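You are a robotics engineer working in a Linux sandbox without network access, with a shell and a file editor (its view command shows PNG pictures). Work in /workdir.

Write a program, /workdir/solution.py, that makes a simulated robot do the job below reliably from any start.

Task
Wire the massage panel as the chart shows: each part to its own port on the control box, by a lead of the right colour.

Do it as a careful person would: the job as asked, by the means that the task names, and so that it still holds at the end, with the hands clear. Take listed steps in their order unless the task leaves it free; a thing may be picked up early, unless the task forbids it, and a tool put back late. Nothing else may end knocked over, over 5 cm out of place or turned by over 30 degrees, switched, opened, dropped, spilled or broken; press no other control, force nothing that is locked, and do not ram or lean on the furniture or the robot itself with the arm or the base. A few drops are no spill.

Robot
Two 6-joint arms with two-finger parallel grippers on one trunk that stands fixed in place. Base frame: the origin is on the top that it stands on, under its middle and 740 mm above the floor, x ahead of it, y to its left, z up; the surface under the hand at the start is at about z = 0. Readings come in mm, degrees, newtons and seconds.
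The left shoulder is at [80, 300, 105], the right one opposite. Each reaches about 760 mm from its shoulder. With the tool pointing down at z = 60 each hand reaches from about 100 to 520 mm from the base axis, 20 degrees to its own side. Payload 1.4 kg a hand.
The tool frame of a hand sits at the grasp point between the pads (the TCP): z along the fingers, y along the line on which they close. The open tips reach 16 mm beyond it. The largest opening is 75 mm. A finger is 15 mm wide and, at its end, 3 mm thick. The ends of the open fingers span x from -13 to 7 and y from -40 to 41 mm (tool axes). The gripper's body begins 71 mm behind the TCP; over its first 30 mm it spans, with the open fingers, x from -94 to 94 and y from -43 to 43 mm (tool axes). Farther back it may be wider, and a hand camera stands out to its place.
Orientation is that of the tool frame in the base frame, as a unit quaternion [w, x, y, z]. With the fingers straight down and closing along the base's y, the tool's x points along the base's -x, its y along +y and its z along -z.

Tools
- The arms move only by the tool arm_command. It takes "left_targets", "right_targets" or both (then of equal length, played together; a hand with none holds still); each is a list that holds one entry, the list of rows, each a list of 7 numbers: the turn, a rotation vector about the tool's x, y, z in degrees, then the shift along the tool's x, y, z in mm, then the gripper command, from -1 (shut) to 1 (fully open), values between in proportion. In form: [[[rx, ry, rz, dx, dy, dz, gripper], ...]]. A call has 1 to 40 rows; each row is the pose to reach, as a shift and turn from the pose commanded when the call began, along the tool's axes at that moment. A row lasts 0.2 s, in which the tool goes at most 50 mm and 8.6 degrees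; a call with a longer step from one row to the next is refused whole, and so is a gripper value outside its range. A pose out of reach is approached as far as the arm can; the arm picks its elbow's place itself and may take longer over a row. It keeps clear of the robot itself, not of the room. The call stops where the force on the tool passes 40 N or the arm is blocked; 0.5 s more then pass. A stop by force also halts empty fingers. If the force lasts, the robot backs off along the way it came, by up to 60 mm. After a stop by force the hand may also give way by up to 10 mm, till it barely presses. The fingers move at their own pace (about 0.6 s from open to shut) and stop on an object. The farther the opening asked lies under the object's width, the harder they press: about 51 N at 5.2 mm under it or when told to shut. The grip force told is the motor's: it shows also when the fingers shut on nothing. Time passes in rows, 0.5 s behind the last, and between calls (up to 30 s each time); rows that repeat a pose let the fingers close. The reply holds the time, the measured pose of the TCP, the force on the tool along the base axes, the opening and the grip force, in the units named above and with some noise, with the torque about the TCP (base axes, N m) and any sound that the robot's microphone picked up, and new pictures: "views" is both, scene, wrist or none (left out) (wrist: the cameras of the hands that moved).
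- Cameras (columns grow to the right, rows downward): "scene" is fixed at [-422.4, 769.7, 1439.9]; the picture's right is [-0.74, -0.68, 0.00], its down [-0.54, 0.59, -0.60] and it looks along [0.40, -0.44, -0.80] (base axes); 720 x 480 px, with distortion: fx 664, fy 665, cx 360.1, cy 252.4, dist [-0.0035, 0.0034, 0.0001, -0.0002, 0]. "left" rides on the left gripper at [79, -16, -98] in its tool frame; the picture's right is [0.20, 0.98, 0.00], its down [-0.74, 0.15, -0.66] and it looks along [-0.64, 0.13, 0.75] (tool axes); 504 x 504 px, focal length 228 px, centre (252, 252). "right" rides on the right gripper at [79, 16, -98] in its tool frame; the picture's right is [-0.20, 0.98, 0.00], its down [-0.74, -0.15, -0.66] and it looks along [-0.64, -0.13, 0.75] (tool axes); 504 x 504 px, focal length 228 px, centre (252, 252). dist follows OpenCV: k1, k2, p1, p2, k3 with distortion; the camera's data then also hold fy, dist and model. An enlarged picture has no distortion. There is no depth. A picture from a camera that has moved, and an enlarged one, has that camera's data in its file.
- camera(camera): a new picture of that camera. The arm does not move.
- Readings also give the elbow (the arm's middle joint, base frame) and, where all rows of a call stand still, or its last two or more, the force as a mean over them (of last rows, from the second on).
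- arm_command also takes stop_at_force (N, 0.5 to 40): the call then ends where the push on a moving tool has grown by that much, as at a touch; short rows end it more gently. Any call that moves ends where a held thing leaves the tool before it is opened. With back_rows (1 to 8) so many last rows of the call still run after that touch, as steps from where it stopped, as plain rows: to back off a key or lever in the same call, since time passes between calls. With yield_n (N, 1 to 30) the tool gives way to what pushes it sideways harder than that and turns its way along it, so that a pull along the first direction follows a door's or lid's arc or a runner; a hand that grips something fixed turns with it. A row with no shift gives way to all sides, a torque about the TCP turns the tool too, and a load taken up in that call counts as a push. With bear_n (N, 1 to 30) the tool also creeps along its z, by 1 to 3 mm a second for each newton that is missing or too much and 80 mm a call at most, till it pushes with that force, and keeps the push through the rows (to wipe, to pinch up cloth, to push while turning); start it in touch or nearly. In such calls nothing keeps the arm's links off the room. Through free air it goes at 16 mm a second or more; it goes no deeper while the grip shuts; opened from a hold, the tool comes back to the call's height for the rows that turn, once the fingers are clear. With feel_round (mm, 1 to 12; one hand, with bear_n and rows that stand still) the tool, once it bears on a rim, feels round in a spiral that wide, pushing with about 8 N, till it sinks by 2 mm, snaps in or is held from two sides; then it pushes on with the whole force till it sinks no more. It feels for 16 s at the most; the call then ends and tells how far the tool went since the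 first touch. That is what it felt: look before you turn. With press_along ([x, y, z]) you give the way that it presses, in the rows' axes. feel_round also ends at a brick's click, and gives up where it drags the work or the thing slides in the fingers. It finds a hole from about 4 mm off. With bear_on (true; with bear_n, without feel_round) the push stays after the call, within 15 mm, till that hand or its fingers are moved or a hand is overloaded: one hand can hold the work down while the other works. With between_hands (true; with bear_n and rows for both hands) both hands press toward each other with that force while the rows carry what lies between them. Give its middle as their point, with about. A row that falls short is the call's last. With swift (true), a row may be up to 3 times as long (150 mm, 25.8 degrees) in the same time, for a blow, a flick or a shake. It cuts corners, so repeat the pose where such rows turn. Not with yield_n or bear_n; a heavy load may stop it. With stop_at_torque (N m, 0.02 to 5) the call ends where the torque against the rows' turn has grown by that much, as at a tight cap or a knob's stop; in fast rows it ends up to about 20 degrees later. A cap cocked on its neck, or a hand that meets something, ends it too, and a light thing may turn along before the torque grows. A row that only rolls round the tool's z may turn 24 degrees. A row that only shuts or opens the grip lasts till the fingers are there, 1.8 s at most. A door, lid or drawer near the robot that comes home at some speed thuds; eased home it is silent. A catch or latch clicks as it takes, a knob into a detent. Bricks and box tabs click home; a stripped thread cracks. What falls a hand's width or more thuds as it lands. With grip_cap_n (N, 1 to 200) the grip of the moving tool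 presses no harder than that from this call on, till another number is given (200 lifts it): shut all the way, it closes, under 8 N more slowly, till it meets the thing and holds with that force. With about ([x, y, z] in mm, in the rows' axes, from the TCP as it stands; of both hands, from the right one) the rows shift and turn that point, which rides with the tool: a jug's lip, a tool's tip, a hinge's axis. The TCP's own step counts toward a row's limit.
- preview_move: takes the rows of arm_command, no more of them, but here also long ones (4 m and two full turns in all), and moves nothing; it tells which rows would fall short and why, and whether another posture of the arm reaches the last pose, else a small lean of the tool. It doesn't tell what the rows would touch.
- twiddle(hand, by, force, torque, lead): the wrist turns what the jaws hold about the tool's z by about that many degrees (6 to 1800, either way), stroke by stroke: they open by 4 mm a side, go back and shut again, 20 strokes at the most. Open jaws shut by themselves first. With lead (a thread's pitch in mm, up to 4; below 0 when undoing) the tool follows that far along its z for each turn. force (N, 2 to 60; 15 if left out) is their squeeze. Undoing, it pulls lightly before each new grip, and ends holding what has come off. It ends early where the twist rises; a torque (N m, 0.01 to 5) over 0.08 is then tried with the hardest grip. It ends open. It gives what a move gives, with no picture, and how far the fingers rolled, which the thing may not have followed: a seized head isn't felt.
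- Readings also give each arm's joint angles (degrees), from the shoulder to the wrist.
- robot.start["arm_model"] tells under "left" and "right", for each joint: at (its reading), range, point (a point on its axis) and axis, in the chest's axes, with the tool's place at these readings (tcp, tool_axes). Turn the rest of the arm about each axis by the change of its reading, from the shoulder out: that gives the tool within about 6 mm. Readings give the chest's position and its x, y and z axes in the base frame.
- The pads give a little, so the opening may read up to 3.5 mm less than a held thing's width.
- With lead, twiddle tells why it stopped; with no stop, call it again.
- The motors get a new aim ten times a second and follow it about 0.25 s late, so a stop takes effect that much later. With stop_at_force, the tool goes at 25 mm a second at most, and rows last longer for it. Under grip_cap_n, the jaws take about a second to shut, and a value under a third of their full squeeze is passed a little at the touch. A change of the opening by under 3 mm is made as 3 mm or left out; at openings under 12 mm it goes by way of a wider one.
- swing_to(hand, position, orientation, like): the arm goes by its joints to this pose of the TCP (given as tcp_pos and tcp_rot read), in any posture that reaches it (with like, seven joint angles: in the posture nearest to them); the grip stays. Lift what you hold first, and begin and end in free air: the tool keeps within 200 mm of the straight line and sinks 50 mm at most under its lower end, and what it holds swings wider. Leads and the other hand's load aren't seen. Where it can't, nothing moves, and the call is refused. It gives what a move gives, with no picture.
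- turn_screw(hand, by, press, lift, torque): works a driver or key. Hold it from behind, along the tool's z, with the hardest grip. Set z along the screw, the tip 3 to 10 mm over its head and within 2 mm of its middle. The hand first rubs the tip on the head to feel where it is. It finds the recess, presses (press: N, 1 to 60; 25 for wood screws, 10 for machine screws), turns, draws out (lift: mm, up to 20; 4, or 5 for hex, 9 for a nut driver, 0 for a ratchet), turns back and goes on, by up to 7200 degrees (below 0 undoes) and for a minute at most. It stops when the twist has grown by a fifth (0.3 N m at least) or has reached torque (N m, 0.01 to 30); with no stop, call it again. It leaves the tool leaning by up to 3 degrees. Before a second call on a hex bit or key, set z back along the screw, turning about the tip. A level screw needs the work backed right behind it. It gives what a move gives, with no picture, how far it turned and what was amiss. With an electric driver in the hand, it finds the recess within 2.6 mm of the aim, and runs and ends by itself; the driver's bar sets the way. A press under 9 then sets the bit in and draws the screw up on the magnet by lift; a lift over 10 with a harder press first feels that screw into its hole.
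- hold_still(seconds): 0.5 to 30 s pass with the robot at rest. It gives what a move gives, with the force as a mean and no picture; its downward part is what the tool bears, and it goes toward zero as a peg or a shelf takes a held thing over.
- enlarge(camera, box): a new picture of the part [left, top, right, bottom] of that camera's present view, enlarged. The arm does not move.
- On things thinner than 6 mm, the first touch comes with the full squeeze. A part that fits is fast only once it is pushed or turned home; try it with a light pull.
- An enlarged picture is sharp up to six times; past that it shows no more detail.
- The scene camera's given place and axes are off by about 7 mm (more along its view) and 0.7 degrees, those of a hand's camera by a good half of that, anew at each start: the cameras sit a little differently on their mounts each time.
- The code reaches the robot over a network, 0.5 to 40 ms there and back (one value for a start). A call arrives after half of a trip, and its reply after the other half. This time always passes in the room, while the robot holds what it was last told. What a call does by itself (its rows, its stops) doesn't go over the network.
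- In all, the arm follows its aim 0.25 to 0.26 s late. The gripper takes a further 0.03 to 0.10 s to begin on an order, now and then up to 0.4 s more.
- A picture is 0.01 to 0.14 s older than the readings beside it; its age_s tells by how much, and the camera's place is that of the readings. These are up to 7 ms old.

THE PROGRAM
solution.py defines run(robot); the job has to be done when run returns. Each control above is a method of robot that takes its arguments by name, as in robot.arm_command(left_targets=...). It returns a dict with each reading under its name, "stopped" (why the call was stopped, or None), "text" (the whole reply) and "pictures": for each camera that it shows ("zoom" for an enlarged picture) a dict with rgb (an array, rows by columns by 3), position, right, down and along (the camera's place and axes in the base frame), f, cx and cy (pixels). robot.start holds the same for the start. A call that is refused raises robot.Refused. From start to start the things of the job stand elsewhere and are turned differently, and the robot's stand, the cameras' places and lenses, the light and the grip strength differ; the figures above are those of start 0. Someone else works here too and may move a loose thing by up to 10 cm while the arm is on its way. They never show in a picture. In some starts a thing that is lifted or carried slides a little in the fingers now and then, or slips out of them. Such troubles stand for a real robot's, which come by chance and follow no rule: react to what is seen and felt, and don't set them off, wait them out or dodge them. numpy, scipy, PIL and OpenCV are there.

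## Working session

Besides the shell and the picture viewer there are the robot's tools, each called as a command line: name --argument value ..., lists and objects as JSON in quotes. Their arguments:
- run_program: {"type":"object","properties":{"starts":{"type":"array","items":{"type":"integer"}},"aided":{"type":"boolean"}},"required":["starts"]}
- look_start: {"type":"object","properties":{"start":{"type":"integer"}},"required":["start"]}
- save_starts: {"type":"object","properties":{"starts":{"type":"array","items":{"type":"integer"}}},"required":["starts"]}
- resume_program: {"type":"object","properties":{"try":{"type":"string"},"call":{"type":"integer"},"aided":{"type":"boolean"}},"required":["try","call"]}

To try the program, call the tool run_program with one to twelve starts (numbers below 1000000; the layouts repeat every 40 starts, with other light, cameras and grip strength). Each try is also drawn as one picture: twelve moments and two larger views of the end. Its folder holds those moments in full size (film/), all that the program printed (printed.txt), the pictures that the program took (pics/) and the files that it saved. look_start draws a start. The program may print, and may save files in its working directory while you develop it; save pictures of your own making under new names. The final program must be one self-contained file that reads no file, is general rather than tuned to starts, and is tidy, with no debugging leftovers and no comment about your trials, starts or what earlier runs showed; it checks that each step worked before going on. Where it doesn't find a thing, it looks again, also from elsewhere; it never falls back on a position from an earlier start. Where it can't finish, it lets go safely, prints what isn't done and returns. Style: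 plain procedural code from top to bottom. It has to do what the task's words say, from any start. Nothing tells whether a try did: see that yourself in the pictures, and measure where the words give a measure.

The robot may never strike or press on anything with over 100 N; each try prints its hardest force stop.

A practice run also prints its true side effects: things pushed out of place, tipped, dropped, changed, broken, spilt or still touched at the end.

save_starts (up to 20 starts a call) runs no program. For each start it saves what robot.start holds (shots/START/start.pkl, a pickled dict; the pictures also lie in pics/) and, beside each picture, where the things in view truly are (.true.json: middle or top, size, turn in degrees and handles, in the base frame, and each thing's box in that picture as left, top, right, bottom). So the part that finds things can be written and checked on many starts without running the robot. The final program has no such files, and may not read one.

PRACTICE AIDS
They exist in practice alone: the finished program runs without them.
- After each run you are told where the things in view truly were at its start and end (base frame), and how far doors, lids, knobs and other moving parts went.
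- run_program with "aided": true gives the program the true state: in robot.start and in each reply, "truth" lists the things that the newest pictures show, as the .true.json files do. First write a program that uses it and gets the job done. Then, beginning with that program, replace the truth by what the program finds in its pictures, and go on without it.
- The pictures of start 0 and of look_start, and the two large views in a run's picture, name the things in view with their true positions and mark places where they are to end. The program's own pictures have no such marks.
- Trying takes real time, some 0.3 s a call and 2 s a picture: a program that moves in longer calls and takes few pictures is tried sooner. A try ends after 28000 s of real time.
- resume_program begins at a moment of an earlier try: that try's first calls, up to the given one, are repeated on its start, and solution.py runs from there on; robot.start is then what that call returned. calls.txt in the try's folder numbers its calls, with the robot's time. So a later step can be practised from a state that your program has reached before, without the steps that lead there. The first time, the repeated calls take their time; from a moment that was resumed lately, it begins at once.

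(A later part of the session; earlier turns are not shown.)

View /workdir/pics/m.png

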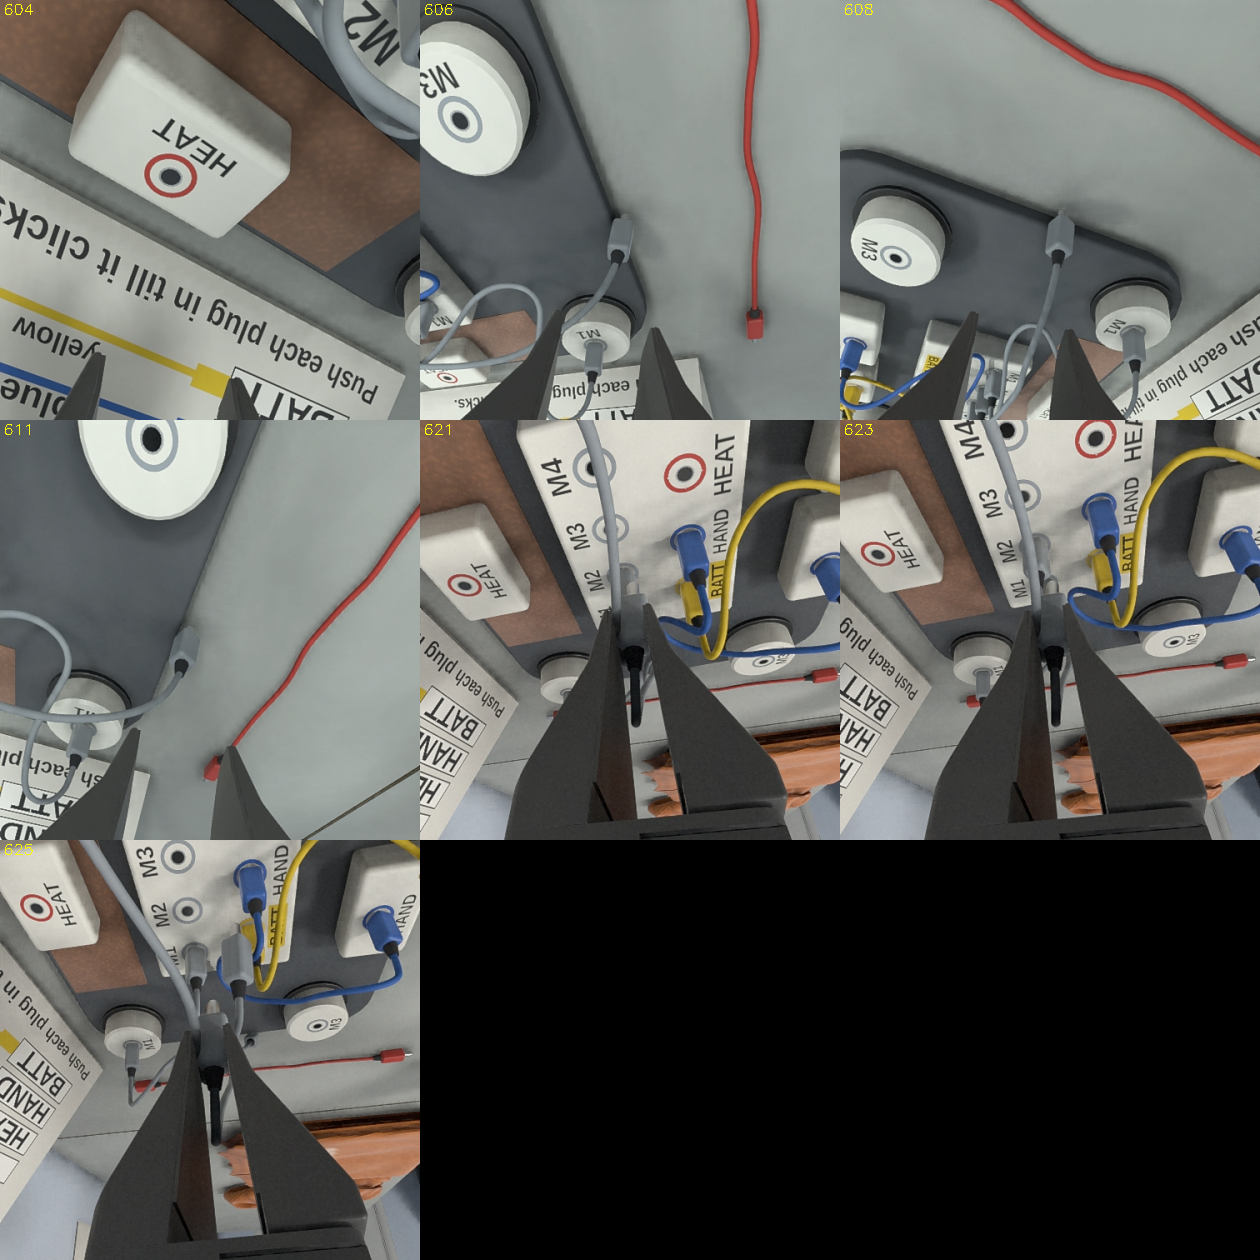

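```bash
cd /workdir/src; python3 ends.py 4 066_start254 066_start255 066_start257 066_start258 066_start260 066_start261 066_start262 066_start264 066_start267 066_start291 066_start339 066_start343; python3 -c "
from PIL import Image
im=Image.open('/workdir/pics/m.png'); print(im.size)
im.resize((int(im.width*.75),int(im.height*.75)),Image.LANCZOS).save('/workdir/pics/m2.png')"; cat ends.py; cmp ../solution.py ../dev/final_066.py && echo same
```

```text
(2520, 1305)
import sys,glob,cv2,numpy as np
ims=[]
for run in sys.argv[2:]:
    f=max((f for f in glob.glob(f'/workdir/runs/{run}/pics/*.png') if f.endswith(('left.png','right.png'))),key=lambda f:int(f.split('/')[-1].split('_')[0]))
    im=cv2.imread(f)[0:290,40:460]; im=cv2.resize(im,(630,435),interpolation=cv2.INTER_CUBIC); im=(255*(im/255)**.8).astype('u1'); cv2.putText(im,run[9:],(3,18),0,.7,(0,0,255),2); ims.append(im)
cols=int(sys.argv[1])
while len(ims)%cols: ims.append(0*ims[0])
cv2.imwrite('/workdir/pics/m.png',np.vstack([np.hstack(ims[i:i+cols]) for i in range(0,len(ims),cols)]))
same
```

View /workdir/pics/m2.png

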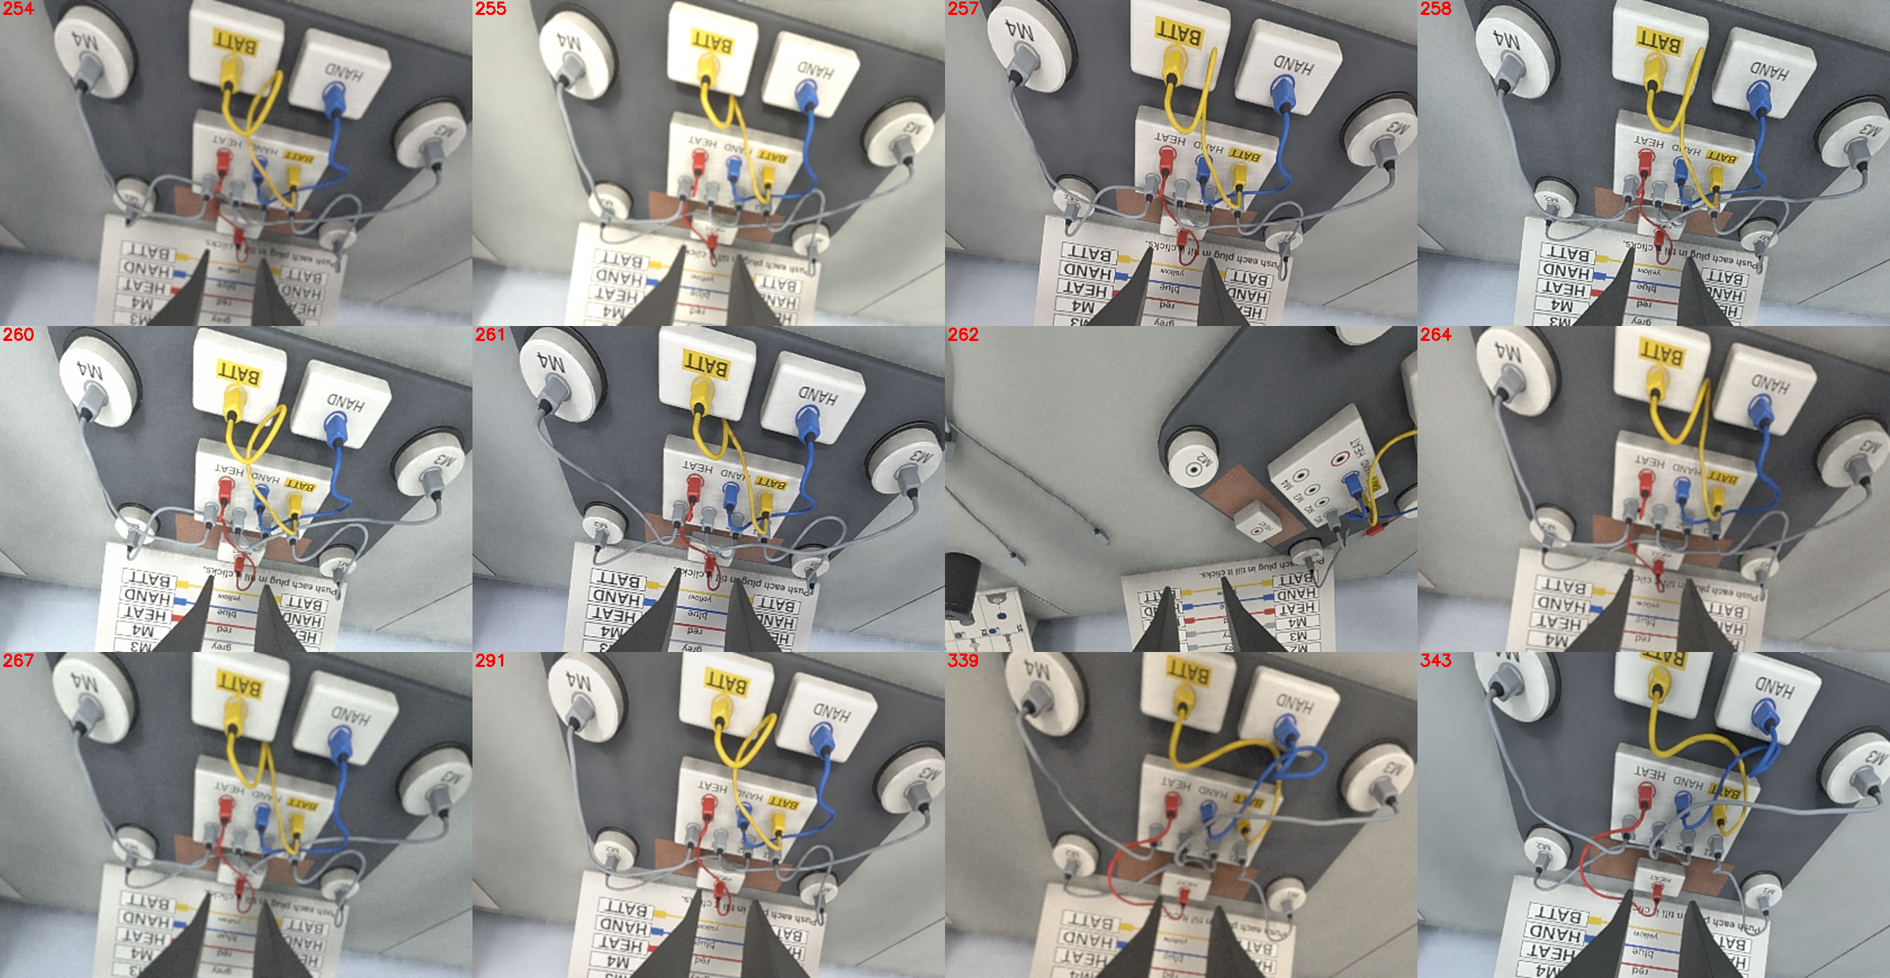

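```bash
cd /workdir/src; wc -l p?.py; grep -n "^def " p3.py p4.py; cat up_test.py
```

```text
  384 p1.py
  313 p2.py
  303 p3.py
  823 p4.py
   13 pk.py
    8 pl.py
   10 pp.py
    5 ps.py
 1859 total
p3.py:11:def nose(colour):
p3.py:16:def plug_axis(azimuth, pitch):
p3.py:21:def plug_outline(colour):
p3.py:39:def plug_scores(picture, image, colour, centres, axes, slack, rolls=0):
p3.py:86:def resting_height(centres, azimuth, pitch, roll):
p3.py:95:def discord(earlier, centres, axes):
p3.py:103:def fit_lying_plug(picture, image, colour, centre, azimuth, pitch, roll=0, earlier=None):
p3.py:124:def blurred_views(arm, picture, place):
p3.py:130:def find_again(arm, picture, earlier):
p3.py:151:def behind_hand(arm, picture, points):
p3.py:165:def find_plugs(job, arm, picture, colour, middle, radius, pitches):
p3.py:197:def held_axis(angle):
p3.py:203:def held_plug(colour, angle, ahead, fit=0.0):
p3.py:209:def fit_held_plug(arm, picture, colour, angle, at_wall):
p3.py:255:def find_pin_offset(picture, held):
p3.py:271:def holding(arm):
p3.py:275:def see_held_plug(arm, angle, at_wall=False):
p3.py:284:def sits_well(held):
p3.py:288:def measure_plug(arm):
p4.py:3:def spare(job, arm, point, azimuth, tilt, room=8, margin=2):
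p4.py:10:def floor_under(plug):
p4.py:14:def finger_room(T, gap, floor):
p4.py:22:def plan_pick(job, arm, plug, reverse=False, slack=0):
p4.py:46:def plan_drag(job, arm, plug):
p4.py:66:def view_blocked(job, arm, socket, azimuth):
p4.py:73:def plan_insertion(job, arm, socket, liked, tilts=range(LEAST_TILT, 42, 4)):
p4.py:87:def plan_wall(job, arm, most_tilt, near, azimuth, anchor=None):
p4.py:114:def plan_second_end(job, plug, anchor, socket, slack=0):
p4.py:130:def wired_ends(job):
p4.py:134:def crosses_lead(job, start, end):
p4.py:143:def sidestep(job, socket, azimuth):
p4.py:154:def plan_first_end(job, arm, lead):
p4.py:182:def nearest_arm(job, place):
p4.py:186:def look_at(job, place, distance, azimuth=None, least_tilt=-20):
p4.py:203:def look_for(job, colour, place, radius, pitches, azimuth=None):
p4.py:214:def find_loose_lead(job, lead, plans):
p4.py:239:def check_pitch(job, plug):
p4.py:250:def find_free_end(job, lead, anchor):
p4.py:269:def look_at_panel(job, distance, azimuth=None):
p4.py:276:def sight_panel(job):
p4.py:287:def follow_panel(job):
p4.py:304:def slack_over_ports(job):
p4.py:314:def check_panel(job):
p4.py:329:def approach(job, arm, sighted, reverse=False):
p4.py:356:def lower_around(arm, grip):
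p4.py:375:def close_on(arm, plug, grip):
p4.py:401:def pick(job, arm, sighted):
p4.py:420:def draw_out(job, plugs):
p4.py:438:def carry(arm, goal, landing):
p4.py:460:def swing_over(arm, goal, anchor):
p4.py:471:def before_wall(arm, plan, height, shift=0):
p4.py:478:def stand_upright(arm, plan):
p4.py:536:def push_home(arm, tilt):
p4.py:552:def push_again(arm, floor, tilt):
p4.py:565:def insert(arm, socket, beside, azimuth, tilt, nudge):
p4.py:593:def let_go(arm):
p4.py:601:def plug_in(job, plan, socket, anchor=None):
p4.py:647:def lay_down(job, arm, lead):
p4.py:670:def unplug(job, lead, socket):
p4.py:688:def dress_slack(job):
p4.py:702:def first_end(job, lead):
p4.py:726:def second_end(job, lead, anchor):
p4.py:752:def recover(job, lead):
p4.py:771:def connect(job, lead):
p4.py:791:def unwired(job):
p4.py:795:def wire(job):
p4.py:804:def run(robot):


import pickle, json
np.set_printoptions(precision=1, suppress=True, linewidth=170, legacy='1.25')
show=lambda p:p and (p.centre.round(1),round(p.azimuth),round(p.pitch),p.roll,round(p.fit,2))
def note(*a):
    if a[0] in ('pick',): print('pick',show(a[1]),a[2] and (round(a[2].azimuth),a[2].tilt,a[2].gap,a[2].back))
    if a[0]==' side': print('side',show(a[1]),show(a[2]))
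    if a[0] in ('  gap',): print(*a)
def peek(*a): pass
def checkpoint(*a): pass
def FORCE(lead): return False
def make_job(robot):
    arms = []
    for name in ('left','right'):
        arm = pickle.load(open(f'/workdir/dev/arm_066_start262_{name}.pkl', 'rb')); arm.robot, arm.reply = robot, robot.start
        arm.grip = 2 * reading(arm, 'finger_gap') / 75 - 1; forget_aim(arm); arms.append(arm)
    leads = [SimpleNamespace(name=name, colour=colour, port=port, socket=socket, spot=None, home={}, lost_at=[], tries=0, searches=0)
             for name, (colour, port, socket) in WIRING.items()]
    job = SimpleNamespace(arms=arms, busy=None, leads=leads, seated={k: None for l in leads[:4] for k in (l.port,l.socket)}, missed=[], abandoned=[], room=np.eye(4), first_seen=None)
    job.busy = min(arms, key=lambda a: span(stance(a)[0], (0, 0))); print('busy', job.busy.name, [stance(a)[0] for a in arms])
    lead = leads[4]; lead.spot = np.array([-10, 199, 15.])
    data = json.load(open('/workdir/runs/066_start262/pics/556_zoom.json'))
    T = true_pose(arm, inverse(camera_pose(data) @ invert(arm.mount), arm.side), arm.error)
    az = azimuth_of(np.cross(T[:3, 1], UP)); tilt = np.degrees(np.arccos(-T[2, 2]))
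    if np.dot(heading(az), T[:3, 0]) < 0: az = wrap(az + 180)
    job.seated[lead.port] = SimpleNamespace(arm=arm, stance=(apply(T, PAD) - 9 * UP, az, tilt), held=held_plug('grey', tilt - 2, 3), misses=0)
    print(job.seated[lead.port].stance)
    return job, lead
def run(robot):
    global lay_down
    job, lead = make_job(robot)
    if MODE == 'data':
        for azimuth in (150, 100, 190):
            arm = look_at(job, lead.spot, 240, azimuth, 20)
            if arm: print(azimuth, stance(arm)[1:], [show(p) for p in find_plugs(job, arm, take_picture(arm, lead.spot, 2.1), 'grey', lead.spot, 100, (50, 65, 80))])
    if MODE in ('data', 'unplug'):
        def lay_down(job, arm, lead):
            for k in range(3):
                print(stance(arm), reading(arm, 'finger_gap'), reading(arm, 'wrist_force')); take_picture(arm, stance(arm)[0], 2); rise(arm, 25, 8)
        unplug(job, lead, lead.port)
    if MODE == 'lead':
        follow_panel(job); connect(job, lead); print([l.name for l in unwired(job)])
```

```bash
cd /workdir/src; cat p4.py
```

```text
# ---------------------------------------------------------------- planning

def spare(job, arm, point, azimuth, tilt, room=8, margin=2):
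    """True if the arm can stand there, and a little higher, with room around the hand."""
    T = hand_pose(point, azimuth, tilt)
    higher = hand_pose(point + 18 * UP, azimuth, tilt)
    return min(reach(arm, T), reach(arm, higher)) > margin and clearance(job, T) > room and clear_of_shoulder(arm, T)


def floor_under(plug):
    return min(ground(plug.centre), plug.centre[2])


def finger_room(T, gap, floor):
    """How far the fingertips, opened to `gap`, stay above those parts of the panel that are higher than `floor`."""
    tips = apply(T, [(x, side * (gap / 2 + y), z) for side in (-1, 1)
                     for x, y, z in ((-8, 3, 16), (5, 3, 16), (-11, 4, 10), (-14, 6, 4), (7, 6, 4))])
    under = ground(tips, 1.5)
    return (tips[:, 2] - under)[under > floor].min(initial=20)


def plan_pick(job, arm, plug, reverse=False, slack=0):
    """The handiest grip by which the arm can take a plug, best well behind its middle; or None.

    The camera stands on the side of the pin, or in `reverse` on that of the cord. Beside an edge,
    the fingers open less, come down off centre, or at worst brush it. `slack` narrows the margins.
    """
    liked, floor = 10 if reverse else max(-15, plug.pitch - 62), floor_under(plug)
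    centre, axis = plug.centre, plug_axis(plug.azimuth, plug.pitch)
    if plug.pitch < 10 and centre[2] < floor + 10:
        centre, axis = at_height(centre, floor + 6.2), heading(plug.azimuth)
    ways = [(swing, OPEN_GAP, 0) for swing in range(-30, 31, 10) if abs(swing) <= 20 + 3 * slack]
    ways += [(0, NARROW_GAP, aside) for aside in range(-1 - slack, 2 + slack)]
    options = sorted((2 * abs(swing) + abs(tilt - liked) + 2 * (OPEN_GAP - gap) + 20 * abs(aside) + 12 * (7 - back)
                      + 15 * brush, plug.azimuth + 180 * reverse + swing, tilt, gap, aside, back, brush)
                     for swing, gap, aside in ways for tilt in range(-25, 35, 5) for brush in (0, 4)
                     for back in ((1,) if reverse else (7, 5, 3, 1)) if -68 < tilt - plug.pitch < 14 + slack)
    for cost, azimuth, tilt, gap, aside, back, brush in options:
        point = centre - back * axis + aside * heading(azimuth + 90)
        if (finger_room(hand_pose(point, azimuth, tilt), gap, floor) > -brush
                and spare(job, arm, point + 2 * UP, azimuth, tilt, 8 - slack, 2 - slack / 2)):
            return SimpleNamespace(cost=cost, point=point, azimuth=azimuth, tilt=tilt, gap=gap, back=back)
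    return None


def plan_drag(job, arm, plug):
    """The way over the free table, and the hand's tilt, to drag a plug so that its lead follows; or None.

    Near the chart, the hand leans away from it.
    """
    likely = plug.pitch < 15 and (plug.fit > .65 or not ground(plug.centre, 22))
    grip = likely and plan_pick(job, arm, plug, reverse=True)
    if not grip:
        return None
    for swing, (length, tilt) in product((0, 20, -20, 40, -40, 60, -60, 80, -80),
                                         ((60, grip.tilt), (60, 35), (45, 35))):
        way = (length + swing ** 2 / 80) * heading(plug.azimuth + swing)
        path = plug.centre + np.outer([.3, .65, 1], way)
        x, y, _ = apply(invert(job.room), path[-1])
        if (x < CHART_FOOT and abs(y) < 380 and not ground(path[-1], 25) and ground(path, 22).max() <= PANEL_TOP
                and min(clearance(job, eased_pose(arm, point, grip.azimuth, tilt)) for point in path) > 10):
            return way, tilt
    return None


def view_blocked(job, arm, socket, azimuth):
    """True if a seated plug would stand between the camera and the socket."""
    sight = heading(azimuth + 8 * arm.side)[:2]
    others = [np.subtract(other, socket) for other in job.seated]
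    return any(0 < other @ sight < 50 and abs(other @ [sight[1], -sight[0]]) < 11 for other in others)


def plan_insertion(job, arm, socket, liked, tilts=range(LEAST_TILT, 42, 4)):
    """An azimuth close to `liked`, and a tilt, at which the arm can plug into a socket, or None."""
    def cost(azimuth, tilt):
        elbow = joints_for(arm, hand_pose(point, azimuth, tilt))[2]
        return (abs(azimuth - liked) + 3 * abs(tilt - tilts[0]) + 3 * max(62 - elbow, 0)
                + 45 * view_blocked(job, arm, socket, azimuth))

    point = at_height(socket, SOCKET_TOP + 16)
    options = sorted((cost(azimuth, tilt), azimuth, tilt) for azimuth in liked + np.arange(-170, 180, 10)
                     for tilt in tilts)
    return next((SimpleNamespace(cost=cost, azimuth=azimuth, tilt=tilt) for cost, azimuth, tilt in options
                 if spare(job, arm, point, azimuth, tilt, 15)), None)


def plan_wall(job, arm, most_tilt, near, azimuth, anchor=None):
    """A place on a motor's side, the way toward it and the hand's tilt, to stand a plug upright; or None.

    It should be close to `near` and take little turning from `azimuth`. If the lead has a seated end,
    it must be within reach of that and should face away from it, lest the cord wind round the plug.
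    The less the tilt, the better the camera tells where the wall is.
    """
    def turning(point, one, other):
        return abs(twist(arm, point, one) - twist(arm, point, other))

    options = []
    for motor in MOTORS:
        plugged = any(span(motor, socket) < 1 for socket in job.seated)
        for inward in range(0, 360, 15):
            point = motor - MOTOR_RADIUS * heading(inward)
            cost = span(point, near) + .5 * turning(point, inward, azimuth) + 150 * plugged
            if anchor is None:
                options.append((cost, point, inward))
            elif span(point, anchor) < 190:
                askew = turning(point, inward, azimuth_of(point[:2] - anchor))
                options.append((cost + .5 * askew + 100 * (askew > 90), point, inward))
    return next(((point, inward, tilt) for _, point, inward in sorted(options, key=lambda option: option[0])
                 for tilt in range(LEAST_TILT, most_tilt + 1, 4)
                 if spare(job, arm, point + 6 * heading(inward) + 12 * UP, inward, tilt)
                 and spare(job, arm, point - 28 * heading(inward) + 10 * UP, inward, max(tilt, 30))), None)


def plan_second_end(job, plug, anchor, socket, slack=0):
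    """Which arm brings the free end of a lead from `anchor` to the socket, and how; or None."""
    liked = azimuth_of(np.subtract(socket, anchor))
    if plug.colour == "yellow":
        liked += SLACK_TURN["left" if plug.centre[1] > 0 else "right"]
    plans = []
    for arm in job.arms:
        grip = plan_pick(job, arm, plug, slack=slack)
        fitting = grip and plan_insertion(job, arm, socket, liked)
        wall = fitting and plan_wall(job, arm, fitting.tilt, socket, grip.azimuth, anchor)
        if wall:
            plans.append(SimpleNamespace(arm=arm, wall=wall, azimuth=fitting.azimuth, tilt=fitting.tilt,
                                         cost=.5 * fitting.cost + grip.cost + .3 * span(wall[0], socket)))
    return min(plans, key=lambda plan: plan.cost, default=None)


def wired_ends(job):
    return [(a, b) for _, a, b in WIRING.values() if a in job.seated and b in job.seated]


def crosses_lead(job, start, end):
    """True if the way between two places, seen from above, cuts a lead that is in at both ends."""
    def left_of(a, b, point):
        return wrap(azimuth_of(np.subtract(point, a)) - azimuth_of(np.subtract(b, a))) > 0

    return any(left_of(start, end, a) != left_of(start, end, b) and left_of(a, b, start) != left_of(a, b, end)
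               for a, b in wired_ends(job))


def sidestep(job, socket, azimuth):
    """A step to the hand's side, away from a wired lead that passes close by the socket, lest the pin hook it."""
    side = heading(azimuth + 90)
    for a, b in wired_ends(job):
        along, off = unit(np.subtract(b, a)), np.subtract(socket, a)
        off = off - np.clip(off @ along, 0, span(a, b)) * along
        if np.linalg.norm(off) < 16:
            return 8 * (unit(off) @ side[:2]) * side
    return 0 * side


def plan_first_end(job, arm, lead):
    """To which side of the box the arm lays a lead out, and how it plugs it into its port; or None.

    The yellow lead has the most slack, which a twisted plug would throw back over the ports. On the right,
    its end comes to lie between two motors, so it is aimed at the middle of that gap.
    An arm that faces the panel best lays the slackest leads to the front left, away from the other ports.
    """
    yellow = lead.colour == "yellow"
    ways = [(0, 90 * side, at_height((x, lead.port[1] + 215 * side), 15))
            for x, side in ((10 if yellow else -10, -1), (-10, 1))]
    if faces_panel(arm) and span(lead.port, lead.socket) < 110:
        ways.append((-400, 135, at_height(lead.port, 15) + 215 * heading(135)))
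    plans = []
    for cost, way, spot in ways:
        free_end, askew = (SimpleNamespace(colour=lead.colour, centre=spot + 10 * UP, azimuth=azimuth, pitch=40)
                           for azimuth in (way, way - 20 * np.sign(way)))
        then = plan_second_end(job, free_end, lead.port, lead.socket)
        fitting = then and plan_insertion(job, arm, lead.port, wrap(way + 180))
        if fitting:
            cost += (fitting.cost + then.cost + .3 * span(spot, lead.socket) + max(span(spot, base_of(arm)) - 640, 0)
                     + 150 * crosses_lead(job, spot[:2], lead.port) + 120 * (not plan_pick(job, then.arm, askew))
                     + yellow * abs(wrap(fitting.azimuth - way - 180)))
            plans.append(SimpleNamespace(arm=arm, azimuth=fitting.azimuth, tilt=fitting.tilt, cost=cost, spot=spot))
    return min(plans, key=lambda plan: plan.cost, default=None)


# ---------------------------------------------------------------- looking for plugs

def nearest_arm(job, place):
    return min(job.arms, key=lambda arm: span(base_of(arm), place))


def look_at(job, place, distance, azimuth=None, least_tilt=-20):
    """Bring the nearest arm's camera over a place, as steeply as it may; return that arm, or None."""
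    arm = nearest_arm(job, place)
    if azimuth is None:
        azimuth = azimuth_of(base_of(arm) - place)
    for closer, swing, tilt in product((0, 30), (0, 30, -30, 60, -60, 90, -90), range(least_tilt, 45, 5)):
        goal = viewing(arm, place, distance - closer, azimuth + swing, tilt)
        T = hand_pose(*goal)
        if reach(arm, T) > 2 and clearance(job, T) > 15 and clear_of_shoulder(arm, T):
            take_turn(job, arm)
            if abs(reading(arm, "finger_gap") - OPEN_GAP) > 4:
                set_gap(arm, OPEN_GAP)
            travel(arm, goal)
            return arm
    return None


def look_for(job, colour, place, radius, pitches, azimuth=None):
    """The loose plugs of a colour around a place, except those that have fooled the hand three times."""
    arm = look_at(job, place, 280, azimuth)
    if not arm:
        return []
    plugs = find_plugs(job, arm, take_picture(arm, place, 210 / radius), colour, place, radius, pitches)
    return [plug for plug in plugs if sum(span(plug.centre, missed) < 10 for missed in job.missed) < 3
            and all(np.linalg.norm(np.cross(unit(plug.centre - plug.eye), at_height(socket, 52) - plug.eye)) > 18
                    for socket in job.seated)]


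def find_loose_lead(job, lead, plans):
    """Search the table for a plug of the lead's colour, and for the plan of an arm that can take it.

    Returns them, or None, and the plugs that were seen but are out of reach.
    """
    best = min(plans, key=lambda plan: plan.cost)
    near = best.spot if faces_panel(best.arm) and lead.colour == "grey" else base_of(best.arm)
    side = USUAL_SIDE.get(lead.colour, 1 if near[1] > 0 else -1)
    rows = [(-170, 145), (-170, 290)] if lead.colour == "yellow" else [(-170, 290), (-170, 145)]
    rows += [(-50, 320), (80, 300), (-40, 130), (80, 120)]
    aside = 55 * heading(140 * lead.searches) * (lead.searches > 0)
    places = [apply(job.room, (x, y * way, 6)) + aside for x, y in rows for way in (side, -side)]
    seen = []
    for place in lead.lost_at[-1:] + places:
        plugs = [plug for plug in look_for(job, lead.colour, at_height(place, 6), 150, (0, 20))
                 if all(span(plug.centre, spot) > 90 for spot in job.abandoned)]
        options = [(plan.cost + grip.cost + .5 * abs(plug.centre[1]) - 100 * plug.fit, plug, plan)
                   for plug in plugs for plan in plans
                   for grip in [plan_pick(job, plan.arm, plug, slack=min(lead.searches, 4))] if grip]
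        if options:
            return min(options, key=lambda option: option[0])[1:], seen
        seen += plugs
    return None, seen


def check_pitch(job, plug):
    """From above, a flat plug can pass for a steep one; a look from its side tells which it is."""
    azimuth = min(plug.azimuth + 90, plug.azimuth - 90, key=lambda azimuth: heading(azimuth)[0])
    arm = plug.pitch > 12 and look_at(job, plug.centre, 200, azimuth, 20)
    if not arm:
        return plug
    again = find_again(arm, take_picture(arm, plug.centre, 3), plug)
    note(' side',plug,again)
    return again if again.fit > .65 else plug


def find_free_end(job, lead, anchor):
    """Look for the plug at the other end of a seated one: where it was laid, then all around.

    Beside the panel, where other grey leads may lie, it has to point away from the seated end.
    """
    outward = azimuth_of(lead.spot[:2] - anchor)
    views = [(place, None) for place in lead.lost_at[-1:]]
    views += [(lead.spot, outward + swing) for swing in np.sign(wrap(180 - outward)) * np.array([50, 0, -40])]
    views += [(anchor + 130 * heading(outward + swing)[:2], None) for swing in (0, 50, -50, 110, -110, 180)]
    for place, azimuth in views:
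        plugs = look_for(job, lead.colour, at_height(place, 15), 100, (5, 25, 50), azimuth)
        for plug in sorted(plugs, key=lambda plug: span(plug.centre, place) - 200 * plug.fit):
            askew = abs(wrap(plug.azimuth - azimuth_of(plug.centre[:2] - anchor)))
            if (plug.fit > .68 and span(plug.centre, anchor) < 265
                    and (askew < 50 or ground(plug.centre, 22) or lead.colour != "grey")):
                return check_pitch(job, plug)
    return None


def look_at_panel(job, distance, azimuth=None):
    arm = look_at(job, SOCKET_TOP * UP, distance, azimuth)
    if not arm:
        raise RuntimeError("the panel is out of sight")
    return take_picture(arm)


def sight_panel(job):
    """A picture of the panel and where it shows it; from elsewhere if the usual view doesn't."""
    for distance, azimuth in ((300, 180), (330, 160), (330, 200)):
        picture = look_at_panel(job, distance, azimuth)
        (x, y, angle), fit = find_panel_shift(picture)
        note(' sight',x,y,angle,fit)
        if fit > .35:
            return picture, pose(turn(2, angle), (x, y, 0))
    raise RuntimeError("the panel is not to be recognised")
< truncated lines 285-482 >
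...that wall has turned out to be.
    """
    def sine(angle):
        return np.sin(np.radians(angle))

    def see_wall():
        motor = plan.wall[0] + MOTOR_RADIUS * inward
        return find_motor(take_picture(arm, motor, 2.6), motor) - (MOTOR_RADIUS + 2.5) * inward

    def lean_on_wall(lean, hand_tilt, pushes=1):
        goal = (point + (plan.beyond - 1 - length * sine(lean)) * inward
                + max(length * sine(90 - lean) - 9 - .275 * lean, 12 if lean < 20 else -99) * UP)
        for _ in range(pushes):
            forget_aim(arm)
            move(arm, hand_pose(goal, azimuth, hand_tilt), step=3)
            note('  push',lean,plan.beyond,(stance(arm)[0]-goal)@inward,stance(arm)[0][2]-goal[2],reading(arm,'wrist_force'),reading(arm,'finger_force'))
            if (goal - stance(arm)[0]) @ inward < 1.2:
                break
        return stance(arm)[0]

    def learn(lean):
        plan.beyond += np.clip(.9 * ((pads - point) @ inward + 1 + length * sine(lean) - plan.beyond), -4, 5)

    measure_plug(arm)
    _, azimuth, tilt = plan.wall
    last_lean = plan.tilt - tilt
    inward, length = heading(azimuth), arm.held.ahead + nose(arm.held.colour) - 2
    glide(arm, before_wall(arm, plan, 15), step=15)
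    point = see_wall()
    if span(point, plan.wall[0]) > 14:
        raise RuntimeError("the panel has shifted")
    start = before_wall(arm, plan, -15, point - plan.wall[0])
    move(arm, hand_pose(start[0] + 30 * UP, *start[1:]))
    settle(arm, hand_pose(*start), 2)
    squeeze(arm, 3)
    for lean, hand_tilt in ((40, start[2]), (27 + last_lean / 2, (start[2] + tilt) / 2)):
        if arm.held.angle - start[2] > lean - 8:
            lean_on_wall(lean, hand_tilt, 2)
    lean_on_wall(last_lean + 15, tilt)
    point = see_wall()
    for lean in last_lean + np.array([6, 2, 2, 2]):
        pads = lean_on_wall(lean, tilt)
        seen = see_held_plug(arm, tilt + lean, at_wall=True)
        if seen.fit < 1.65 or seen.angle < plan.tilt + 6 or plan.beyond > 10:
            break
        learn(seen.angle - tilt)
    squeeze(arm)
    move(arm, *(hand_pose(at_height(pads - 16 * inward, z), azimuth, tilt) for z in (pads[2], SOCKET_TOP + 52)),
         step=10)
    arm.held = held_plug(arm.held.colour, tilt + lean, arm.held.ahead)
    measure_plug(arm)
    learn(arm.held.angle - tilt)


def push_home(arm, tilt):
    """Push along the plug, if need be rocking it about its tip, till it clicks; then ease off."""
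    start, along = stance(arm)[0], held_axis(tilt).tolist()
    rocking = [[*(angle * axis), 0, 0, 0] for axis in (np.array([0, 1, 0]), held_axis(tilt + 90))
               for angle in (3, 6, 0, -6, -3, 0)]
    for force, rows in ((27, [[0] * 6] * 8), (30, rocking)):
        send_rows(arm, rows, bear_n=force, press_along=along, about=arm.held.tip.tolist())
        note('  feel',stance(arm)[0]-start,reading(arm,'wrist_force'),arm.clicked)
        if arm.clicked or start[2] - stance(arm)[0][2] > PINS[arm.held.colour][0] + 8:
            break
    send_rows(arm, [[0] * 6] * 3, bear_n=3, press_along=along)
    note('  eased',stance(arm)[0]-start,reading(arm,'wrist_force'))
    forget_aim(arm)
    return arm.clicked


def push_again(arm, floor, tilt):
    """If the pin is well down in its hole, let the plug straighten, take it higher up and push once more."""
    seen = see_held_plug(arm, tilt, at_wall=True)
    note('  depth',floor-apply(tool_now(arm),seen.tip)[2],seen)
    if seen.fit < 1.65 or floor - apply(tool_now(arm), seen.tip)[2] < 6:
        return False
    set_gap(arm, NARROW_GAP)
    rise(arm, max(5 - seen.ahead, 1), 3)
    squeeze(arm)
    arm.held = held_plug(seen.colour, tilt, max(seen.ahead, 5))
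    return holding(arm) and push_home(arm, tilt)


def insert(arm, socket, beside, azimuth, tilt, nudge):
    """Set the pin down `beside` the socket, hop it into the hole as the camera shows, and push it home."""
    def tip_at(point):
        return hand_pose(point, azimuth, tilt, arm.held.tip)

    aim, arm.clicked = beside - 4.5 * UP, False
    settle(arm, tip_at(aim + 21 * UP), 1.5, 10)
    for hop in range(7):
        above = aim + (11 if hop else 16) * UP
        move(arm, tip_at(above - 5 * heading(azimuth + 30)), tip_at(above - 3 * UP), tip_at(aim), step=2.5)
        picture = take_picture(arm, socket, 3.6)
        tip = apply(picture.tool, arm.held.tip)
        if hop == 0:
            floor = tip[2]
            aim[2] = floor - 4.5
        sunk = np.clip(floor - tip[2], 0, 2)
        pin = on_level(picture, project(picture, tip), SOCKET_TOP - .25 - sunk)
        miss = at_height(find_ring(picture, socket) + nudge - pin, 0)
        note('  hop',hop,'aim',aim-socket,'tip',tip-socket,'miss',miss[:2],reading(arm,'wrist_force'))
        if hop and (sunk > 1.8 or np.linalg.norm(miss) < .6 + .15 * hop):
            return push_home(arm, tilt) or push_again(arm, floor, tilt)
        if np.linalg.norm(miss) > 22:
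            break
        move(arm, tip_at(aim + 11 * UP), step=4)
        aim += miss * (.8 if hop else 1)
    return False


def let_go(arm):
    """Open the fingers and draw them straight up along the lead."""
    set_gap(arm, 23)
    arm.held = None
    rise(arm, 40, 12)
    rise(arm, max(SAFE_HEIGHT - stance(arm)[0][2], 0), 20)


def plug_in(job, plan, socket, anchor=None):
    """Stand the held plug upright and seat it. A lead with no seated end is laid out on the way.

    If the plug won't swing all the way round, the hand makes up for it by leaning more than planned.
    After a miss it comes from another side, as a cord may have hidden the socket.
    """
    arm, place, plan.beyond, swings, failures = plan.arm, at_height(socket, SOCKET_TOP), 0.0, 0, 0
    for _ in range(8):
        tilts, arrived = arm.held.angle + np.array([2, 4, 0, 6]), span(stance(arm)[0], place) < 25
        liked = plan.azimuth + (0, 20, -20)[failures % 3]
        fitting = (arm.held.angle < np.clip(plan.tilt + 5 + 6 * max(swings, 1), 36 * arrived, 48)
                   and plan_insertion(job, arm, socket, liked, tilts))
        note(' fitting',fitting)
        if not fitting:
            if arm.held.angle < plan.tilt + 4 or (arrived and not anchor):
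                break
            if anchor:
                swing_over(arm, before_wall(arm, plan, 38), anchor)
            else:
                travel(arm, before_wall(arm, plan, 38), LOW_HEIGHT, 22)
            stand_upright(arm, plan)
            swings += 1
            continue
        beside = place - 7.5 * heading(fitting.azimuth) + sidestep(job, socket, fitting.azimuth)
        goal = stance_for(beside + 45 * UP, fitting.azimuth, fitting.tilt, arm.held.tip)
        if arrived:
            travel(arm, goal, 0, 10)
        elif anchor:
            swing_over(arm, goal, anchor)
        else:
            carry(arm, goal, place + 1.15 * (plan.spot - place))
        measure_plug(arm)
        if abs(arm.held.angle + 2 - fitting.tilt) > 4:
            continue
        if insert(arm, place, beside, fitting.azimuth, fitting.tilt, 1.5 * (failures > 1) * heading(120 * failures)):
            job.seated[socket] = SimpleNamespace(arm=arm, stance=stance(arm), held=arm.held, misses=0)
            let_go(arm)
            peek(arm,place)
            return
        failures += 1
        rise(arm, place[2] + 70 - stance(arm)[0][2], 6)
        arm.held.fit = 0.0
        measure_plug(arm)
    raise RuntimeError("the plug did not go in")


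def lay_down(job, arm, lead):
    """Put the held plug flat on the table: out from its seated end, or where the lead was taken."""
    anchor = next((end for end in (lead.port, lead.socket) if end in job.seated), None)
    if anchor:
        place, azimuth = lead.spot, azimuth_of(lead.spot[:2] - anchor)
    else:
        place, azimuth = lead.home.get(arm.name, (apply(job.room, (-170, 240 * arm.side, 0)), 180))
    tilt = next((tilt for tilt in range(int(max(-15, arm.held.angle - 90)), 30, 3)
                 if spare(job, arm, at_height(place, 20), azimuth, tilt)), 15)
    lean, length = np.radians(arm.held.angle - tilt), np.linalg.norm(arm.held.tip - PAD)
    flat = at_height(place, ground(place, 30) + 9)
    goal = flat + length * ((1 - np.sin(lean)) * heading(azimuth) + max(np.cos(lean), 0) * UP), azimuth, tilt
    if anchor:
        swing_over(arm, goal, anchor)
    else:
        carry(arm, goal, place - 250 * heading(azimuth))
    lead.lost_at.append(place)
    if lean < np.radians(70):
        squeeze(arm, 3)
        glide(arm, ((goal[0] + flat) / 2, azimuth, tilt), (flat, azimuth, tilt), step=4)
    let_go(arm)


def unplug(job, lead, socket):
    """Take a seated plug as it was let go, pull it out, and put the lead back on the table."""
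    arm, (point, azimuth, tilt) = job.seated[socket].arm, job.seated[socket].stance
    take_turn(job, arm)
    set_gap(arm, NARROW_GAP + 3)
    travel(arm, (point + 35 * UP, azimuth, tilt), step=22)
    settle(arm, hand_pose(point + 3 * UP, azimuth, tilt))
    squeeze(arm)
    if not holding(arm):
        job.seated[socket].misses += 1
        if job.seated[socket].misses > 1 and reading(arm, "finger_gap") < 6:
            del job.seated[socket]
        raise RuntimeError("the fingers missed the seated plug")
    arm.held = job.seated.pop(socket).held
    rise(arm, 45, 4)
    lay_down(job, arm, lead)


def dress_slack(job):
    """If the yellow lead has sagged back over the empty ports, push it to the front with shut fingers."""
    for _ in range(2):
        if not slack_over_ports(job):
            return
        set_gap(job.busy, 3)
        travel(job.busy, (at_height((55, -5), SOCKET_TOP + 12), 180, 5), step=22)
        glide(job.busy, (at_height((-115, 2), SOCKET_TOP + 12), 180, 5), step=10)
        rise(job.busy, SAFE_HEIGHT - SOCKET_TOP, 15)
        check_panel(job)


# ---------------------------------------------------------------- the job

def first_end(job, lead):
    """Plug a lead from the table into its port, with its other end laid out beside the box."""
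    plans = [plan for plan in (plan_first_end(job, arm, lead) for arm in job.arms) if plan]
    note('plans',[(p.arm.name,p) for p in plans])
    if not plans:
        raise RuntimeError("the port is out of reach")
    found, out_of_reach = find_loose_lead(job, lead, plans)
    if not found:
        if draw_out(job, out_of_reach):
            return
        lead.searches += 1
        raise RuntimeError(f"no {lead.colour} lead is in reach")
    plug, plan = found
    if not ground(plug.centre, 22) and (lead.colour == "grey" or plan.arm.name not in lead.home):
        lead.home[plan.arm.name] = plug.centre, plug.azimuth
    pick(job, plan.arm, plug)
    plan.wall = plan_wall(job, plan.arm, plan.tilt, *stance(plan.arm)[:2])
    note('wall',plan.wall)
    if not plan.wall:
        raise RuntimeError("there is no place to stand the plug upright")
    lead.spot, lead.tries, lead.lost_at = plan.spot, 0, []
    plug_in(job, plan, lead.port)


def second_end(job, lead, anchor):
    """Plug in the free end of a lead whose other end is in the socket `anchor`.

    Where that end can't be had after a second look, or has given trouble five times, the lead
    comes out again, to be laid out anew, unless later leads may lie over it.
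    """
    socket = lead.socket if anchor == lead.port else lead.port
    lead.tries += 1
    plug = lead.tries <= 5 and find_free_end(job, lead, anchor)
    plan = plug and plan_second_end(job, plug, anchor, socket, 4 * (lead.tries > 1))
    note('free',plug,plan and plan.arm.name,plan)
    if FORCE(lead): plan=None; lead.tries=2
    if plan:
        pick(job, plan.arm, plug)
        plug_in(job, plan, socket, anchor)
    elif lead.tries > 1 and list(job.seated)[-1] == anchor:
        unplug(job, lead, anchor)
    else:
        lead.lost_at += [plug.centre] if plug else []
        lead.searches += lead.tries > 1
        raise RuntimeError("the free end can't be had")
    check_panel(job)
    if lead.colour == "yellow" and set(job.seated) == {lead.port, lead.socket}:
        dress_slack(job)


def recover(job, lead):
    """After a setback, put down what is held, bring the hand up empty, and look the panel over."""
    for attempt in range(3):
        arm = job.busy
        try:
            if attempt == 0 and arm.held and reading(arm, "finger_gap") > 1.5:
                squeeze(arm)
                lay_down(job, arm, lead)
            else:
                if arm.held or arm.grip < -.9:
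                    lead.lost_at.append(stance(arm)[0])
                let_go(arm)
            return check_panel(job)
        except (RuntimeError, arm.robot.Refused) as trouble:
            print(f"{lead.name}: {trouble}.")
            note('TROUBLE',trouble)
    raise RuntimeError("the work can't be taken up again")


def connect(job, lead):
    """Work on a lead till both its ends are seated, or the attempts or the time are used up."""
    last_search = lead.searches + 3
    for _ in range(24):
        seated = [end for end in (lead.port, lead.socket) if end in job.seated]
        if len(seated) == 2 or lead.searches == last_search or job.busy.reply["t"] > TIME_LIMIT:
            return
        checkpoint(job,lead.name,len(seated))
        try:
            if seated:
                second_end(job, lead, seated[0])
            else:
                first_end(job, lead)
        except (RuntimeError, job.busy.robot.Refused) as trouble:
            print(f"{lead.name}: {trouble}.")
            note('TROUBLE',trouble)
            peek(job.busy,stance(job.busy)[0])
            recover(job, lead)


def unwired(job):
    return [lead for lead in job.leads if lead.port not in job.seated or lead.socket not in job.seated]


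def wire(job):
    for _ in range(3):
        job.missed = []
        for lead in unwired(job):
            job.abandoned = [other.spot for other in unwired(job) if other is not lead and other.port in job.seated]
            connect(job, lead)
    park(job.busy)


def run(robot):
    arms = [new_arm(robot, name) for name in ("left", "right")]
    leads = [SimpleNamespace(name=name, colour=colour, port=port, socket=socket,
                             spot=None, home={}, lost_at=[], tries=0, searches=0)
             for name, (colour, port, socket) in WIRING.items()]
    job = SimpleNamespace(arms=arms, busy=arms[1], leads=leads, seated={}, missed=[], abandoned=[],
                          room=np.eye(4), first_seen=None)
    try:
        if not find_panel(job):
            raise RuntimeError("the panel was not found")
        job.arms = [arm for arm in arms if calibrate(job, arm)]
        if not job.arms:
            raise RuntimeError("neither hand could be located against the panel")
        follow_panel(job)
        wire(job)
    except (RuntimeError, robot.Refused) as trouble:
        print(f"Stopped: {trouble}.")
        set_gap(job.busy, OPEN_GAP)
    left = [lead.name for lead in unwired(job)]
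    print(f"Not wired: {', '.join(left)}." if left else "All seven parts are wired.")
```

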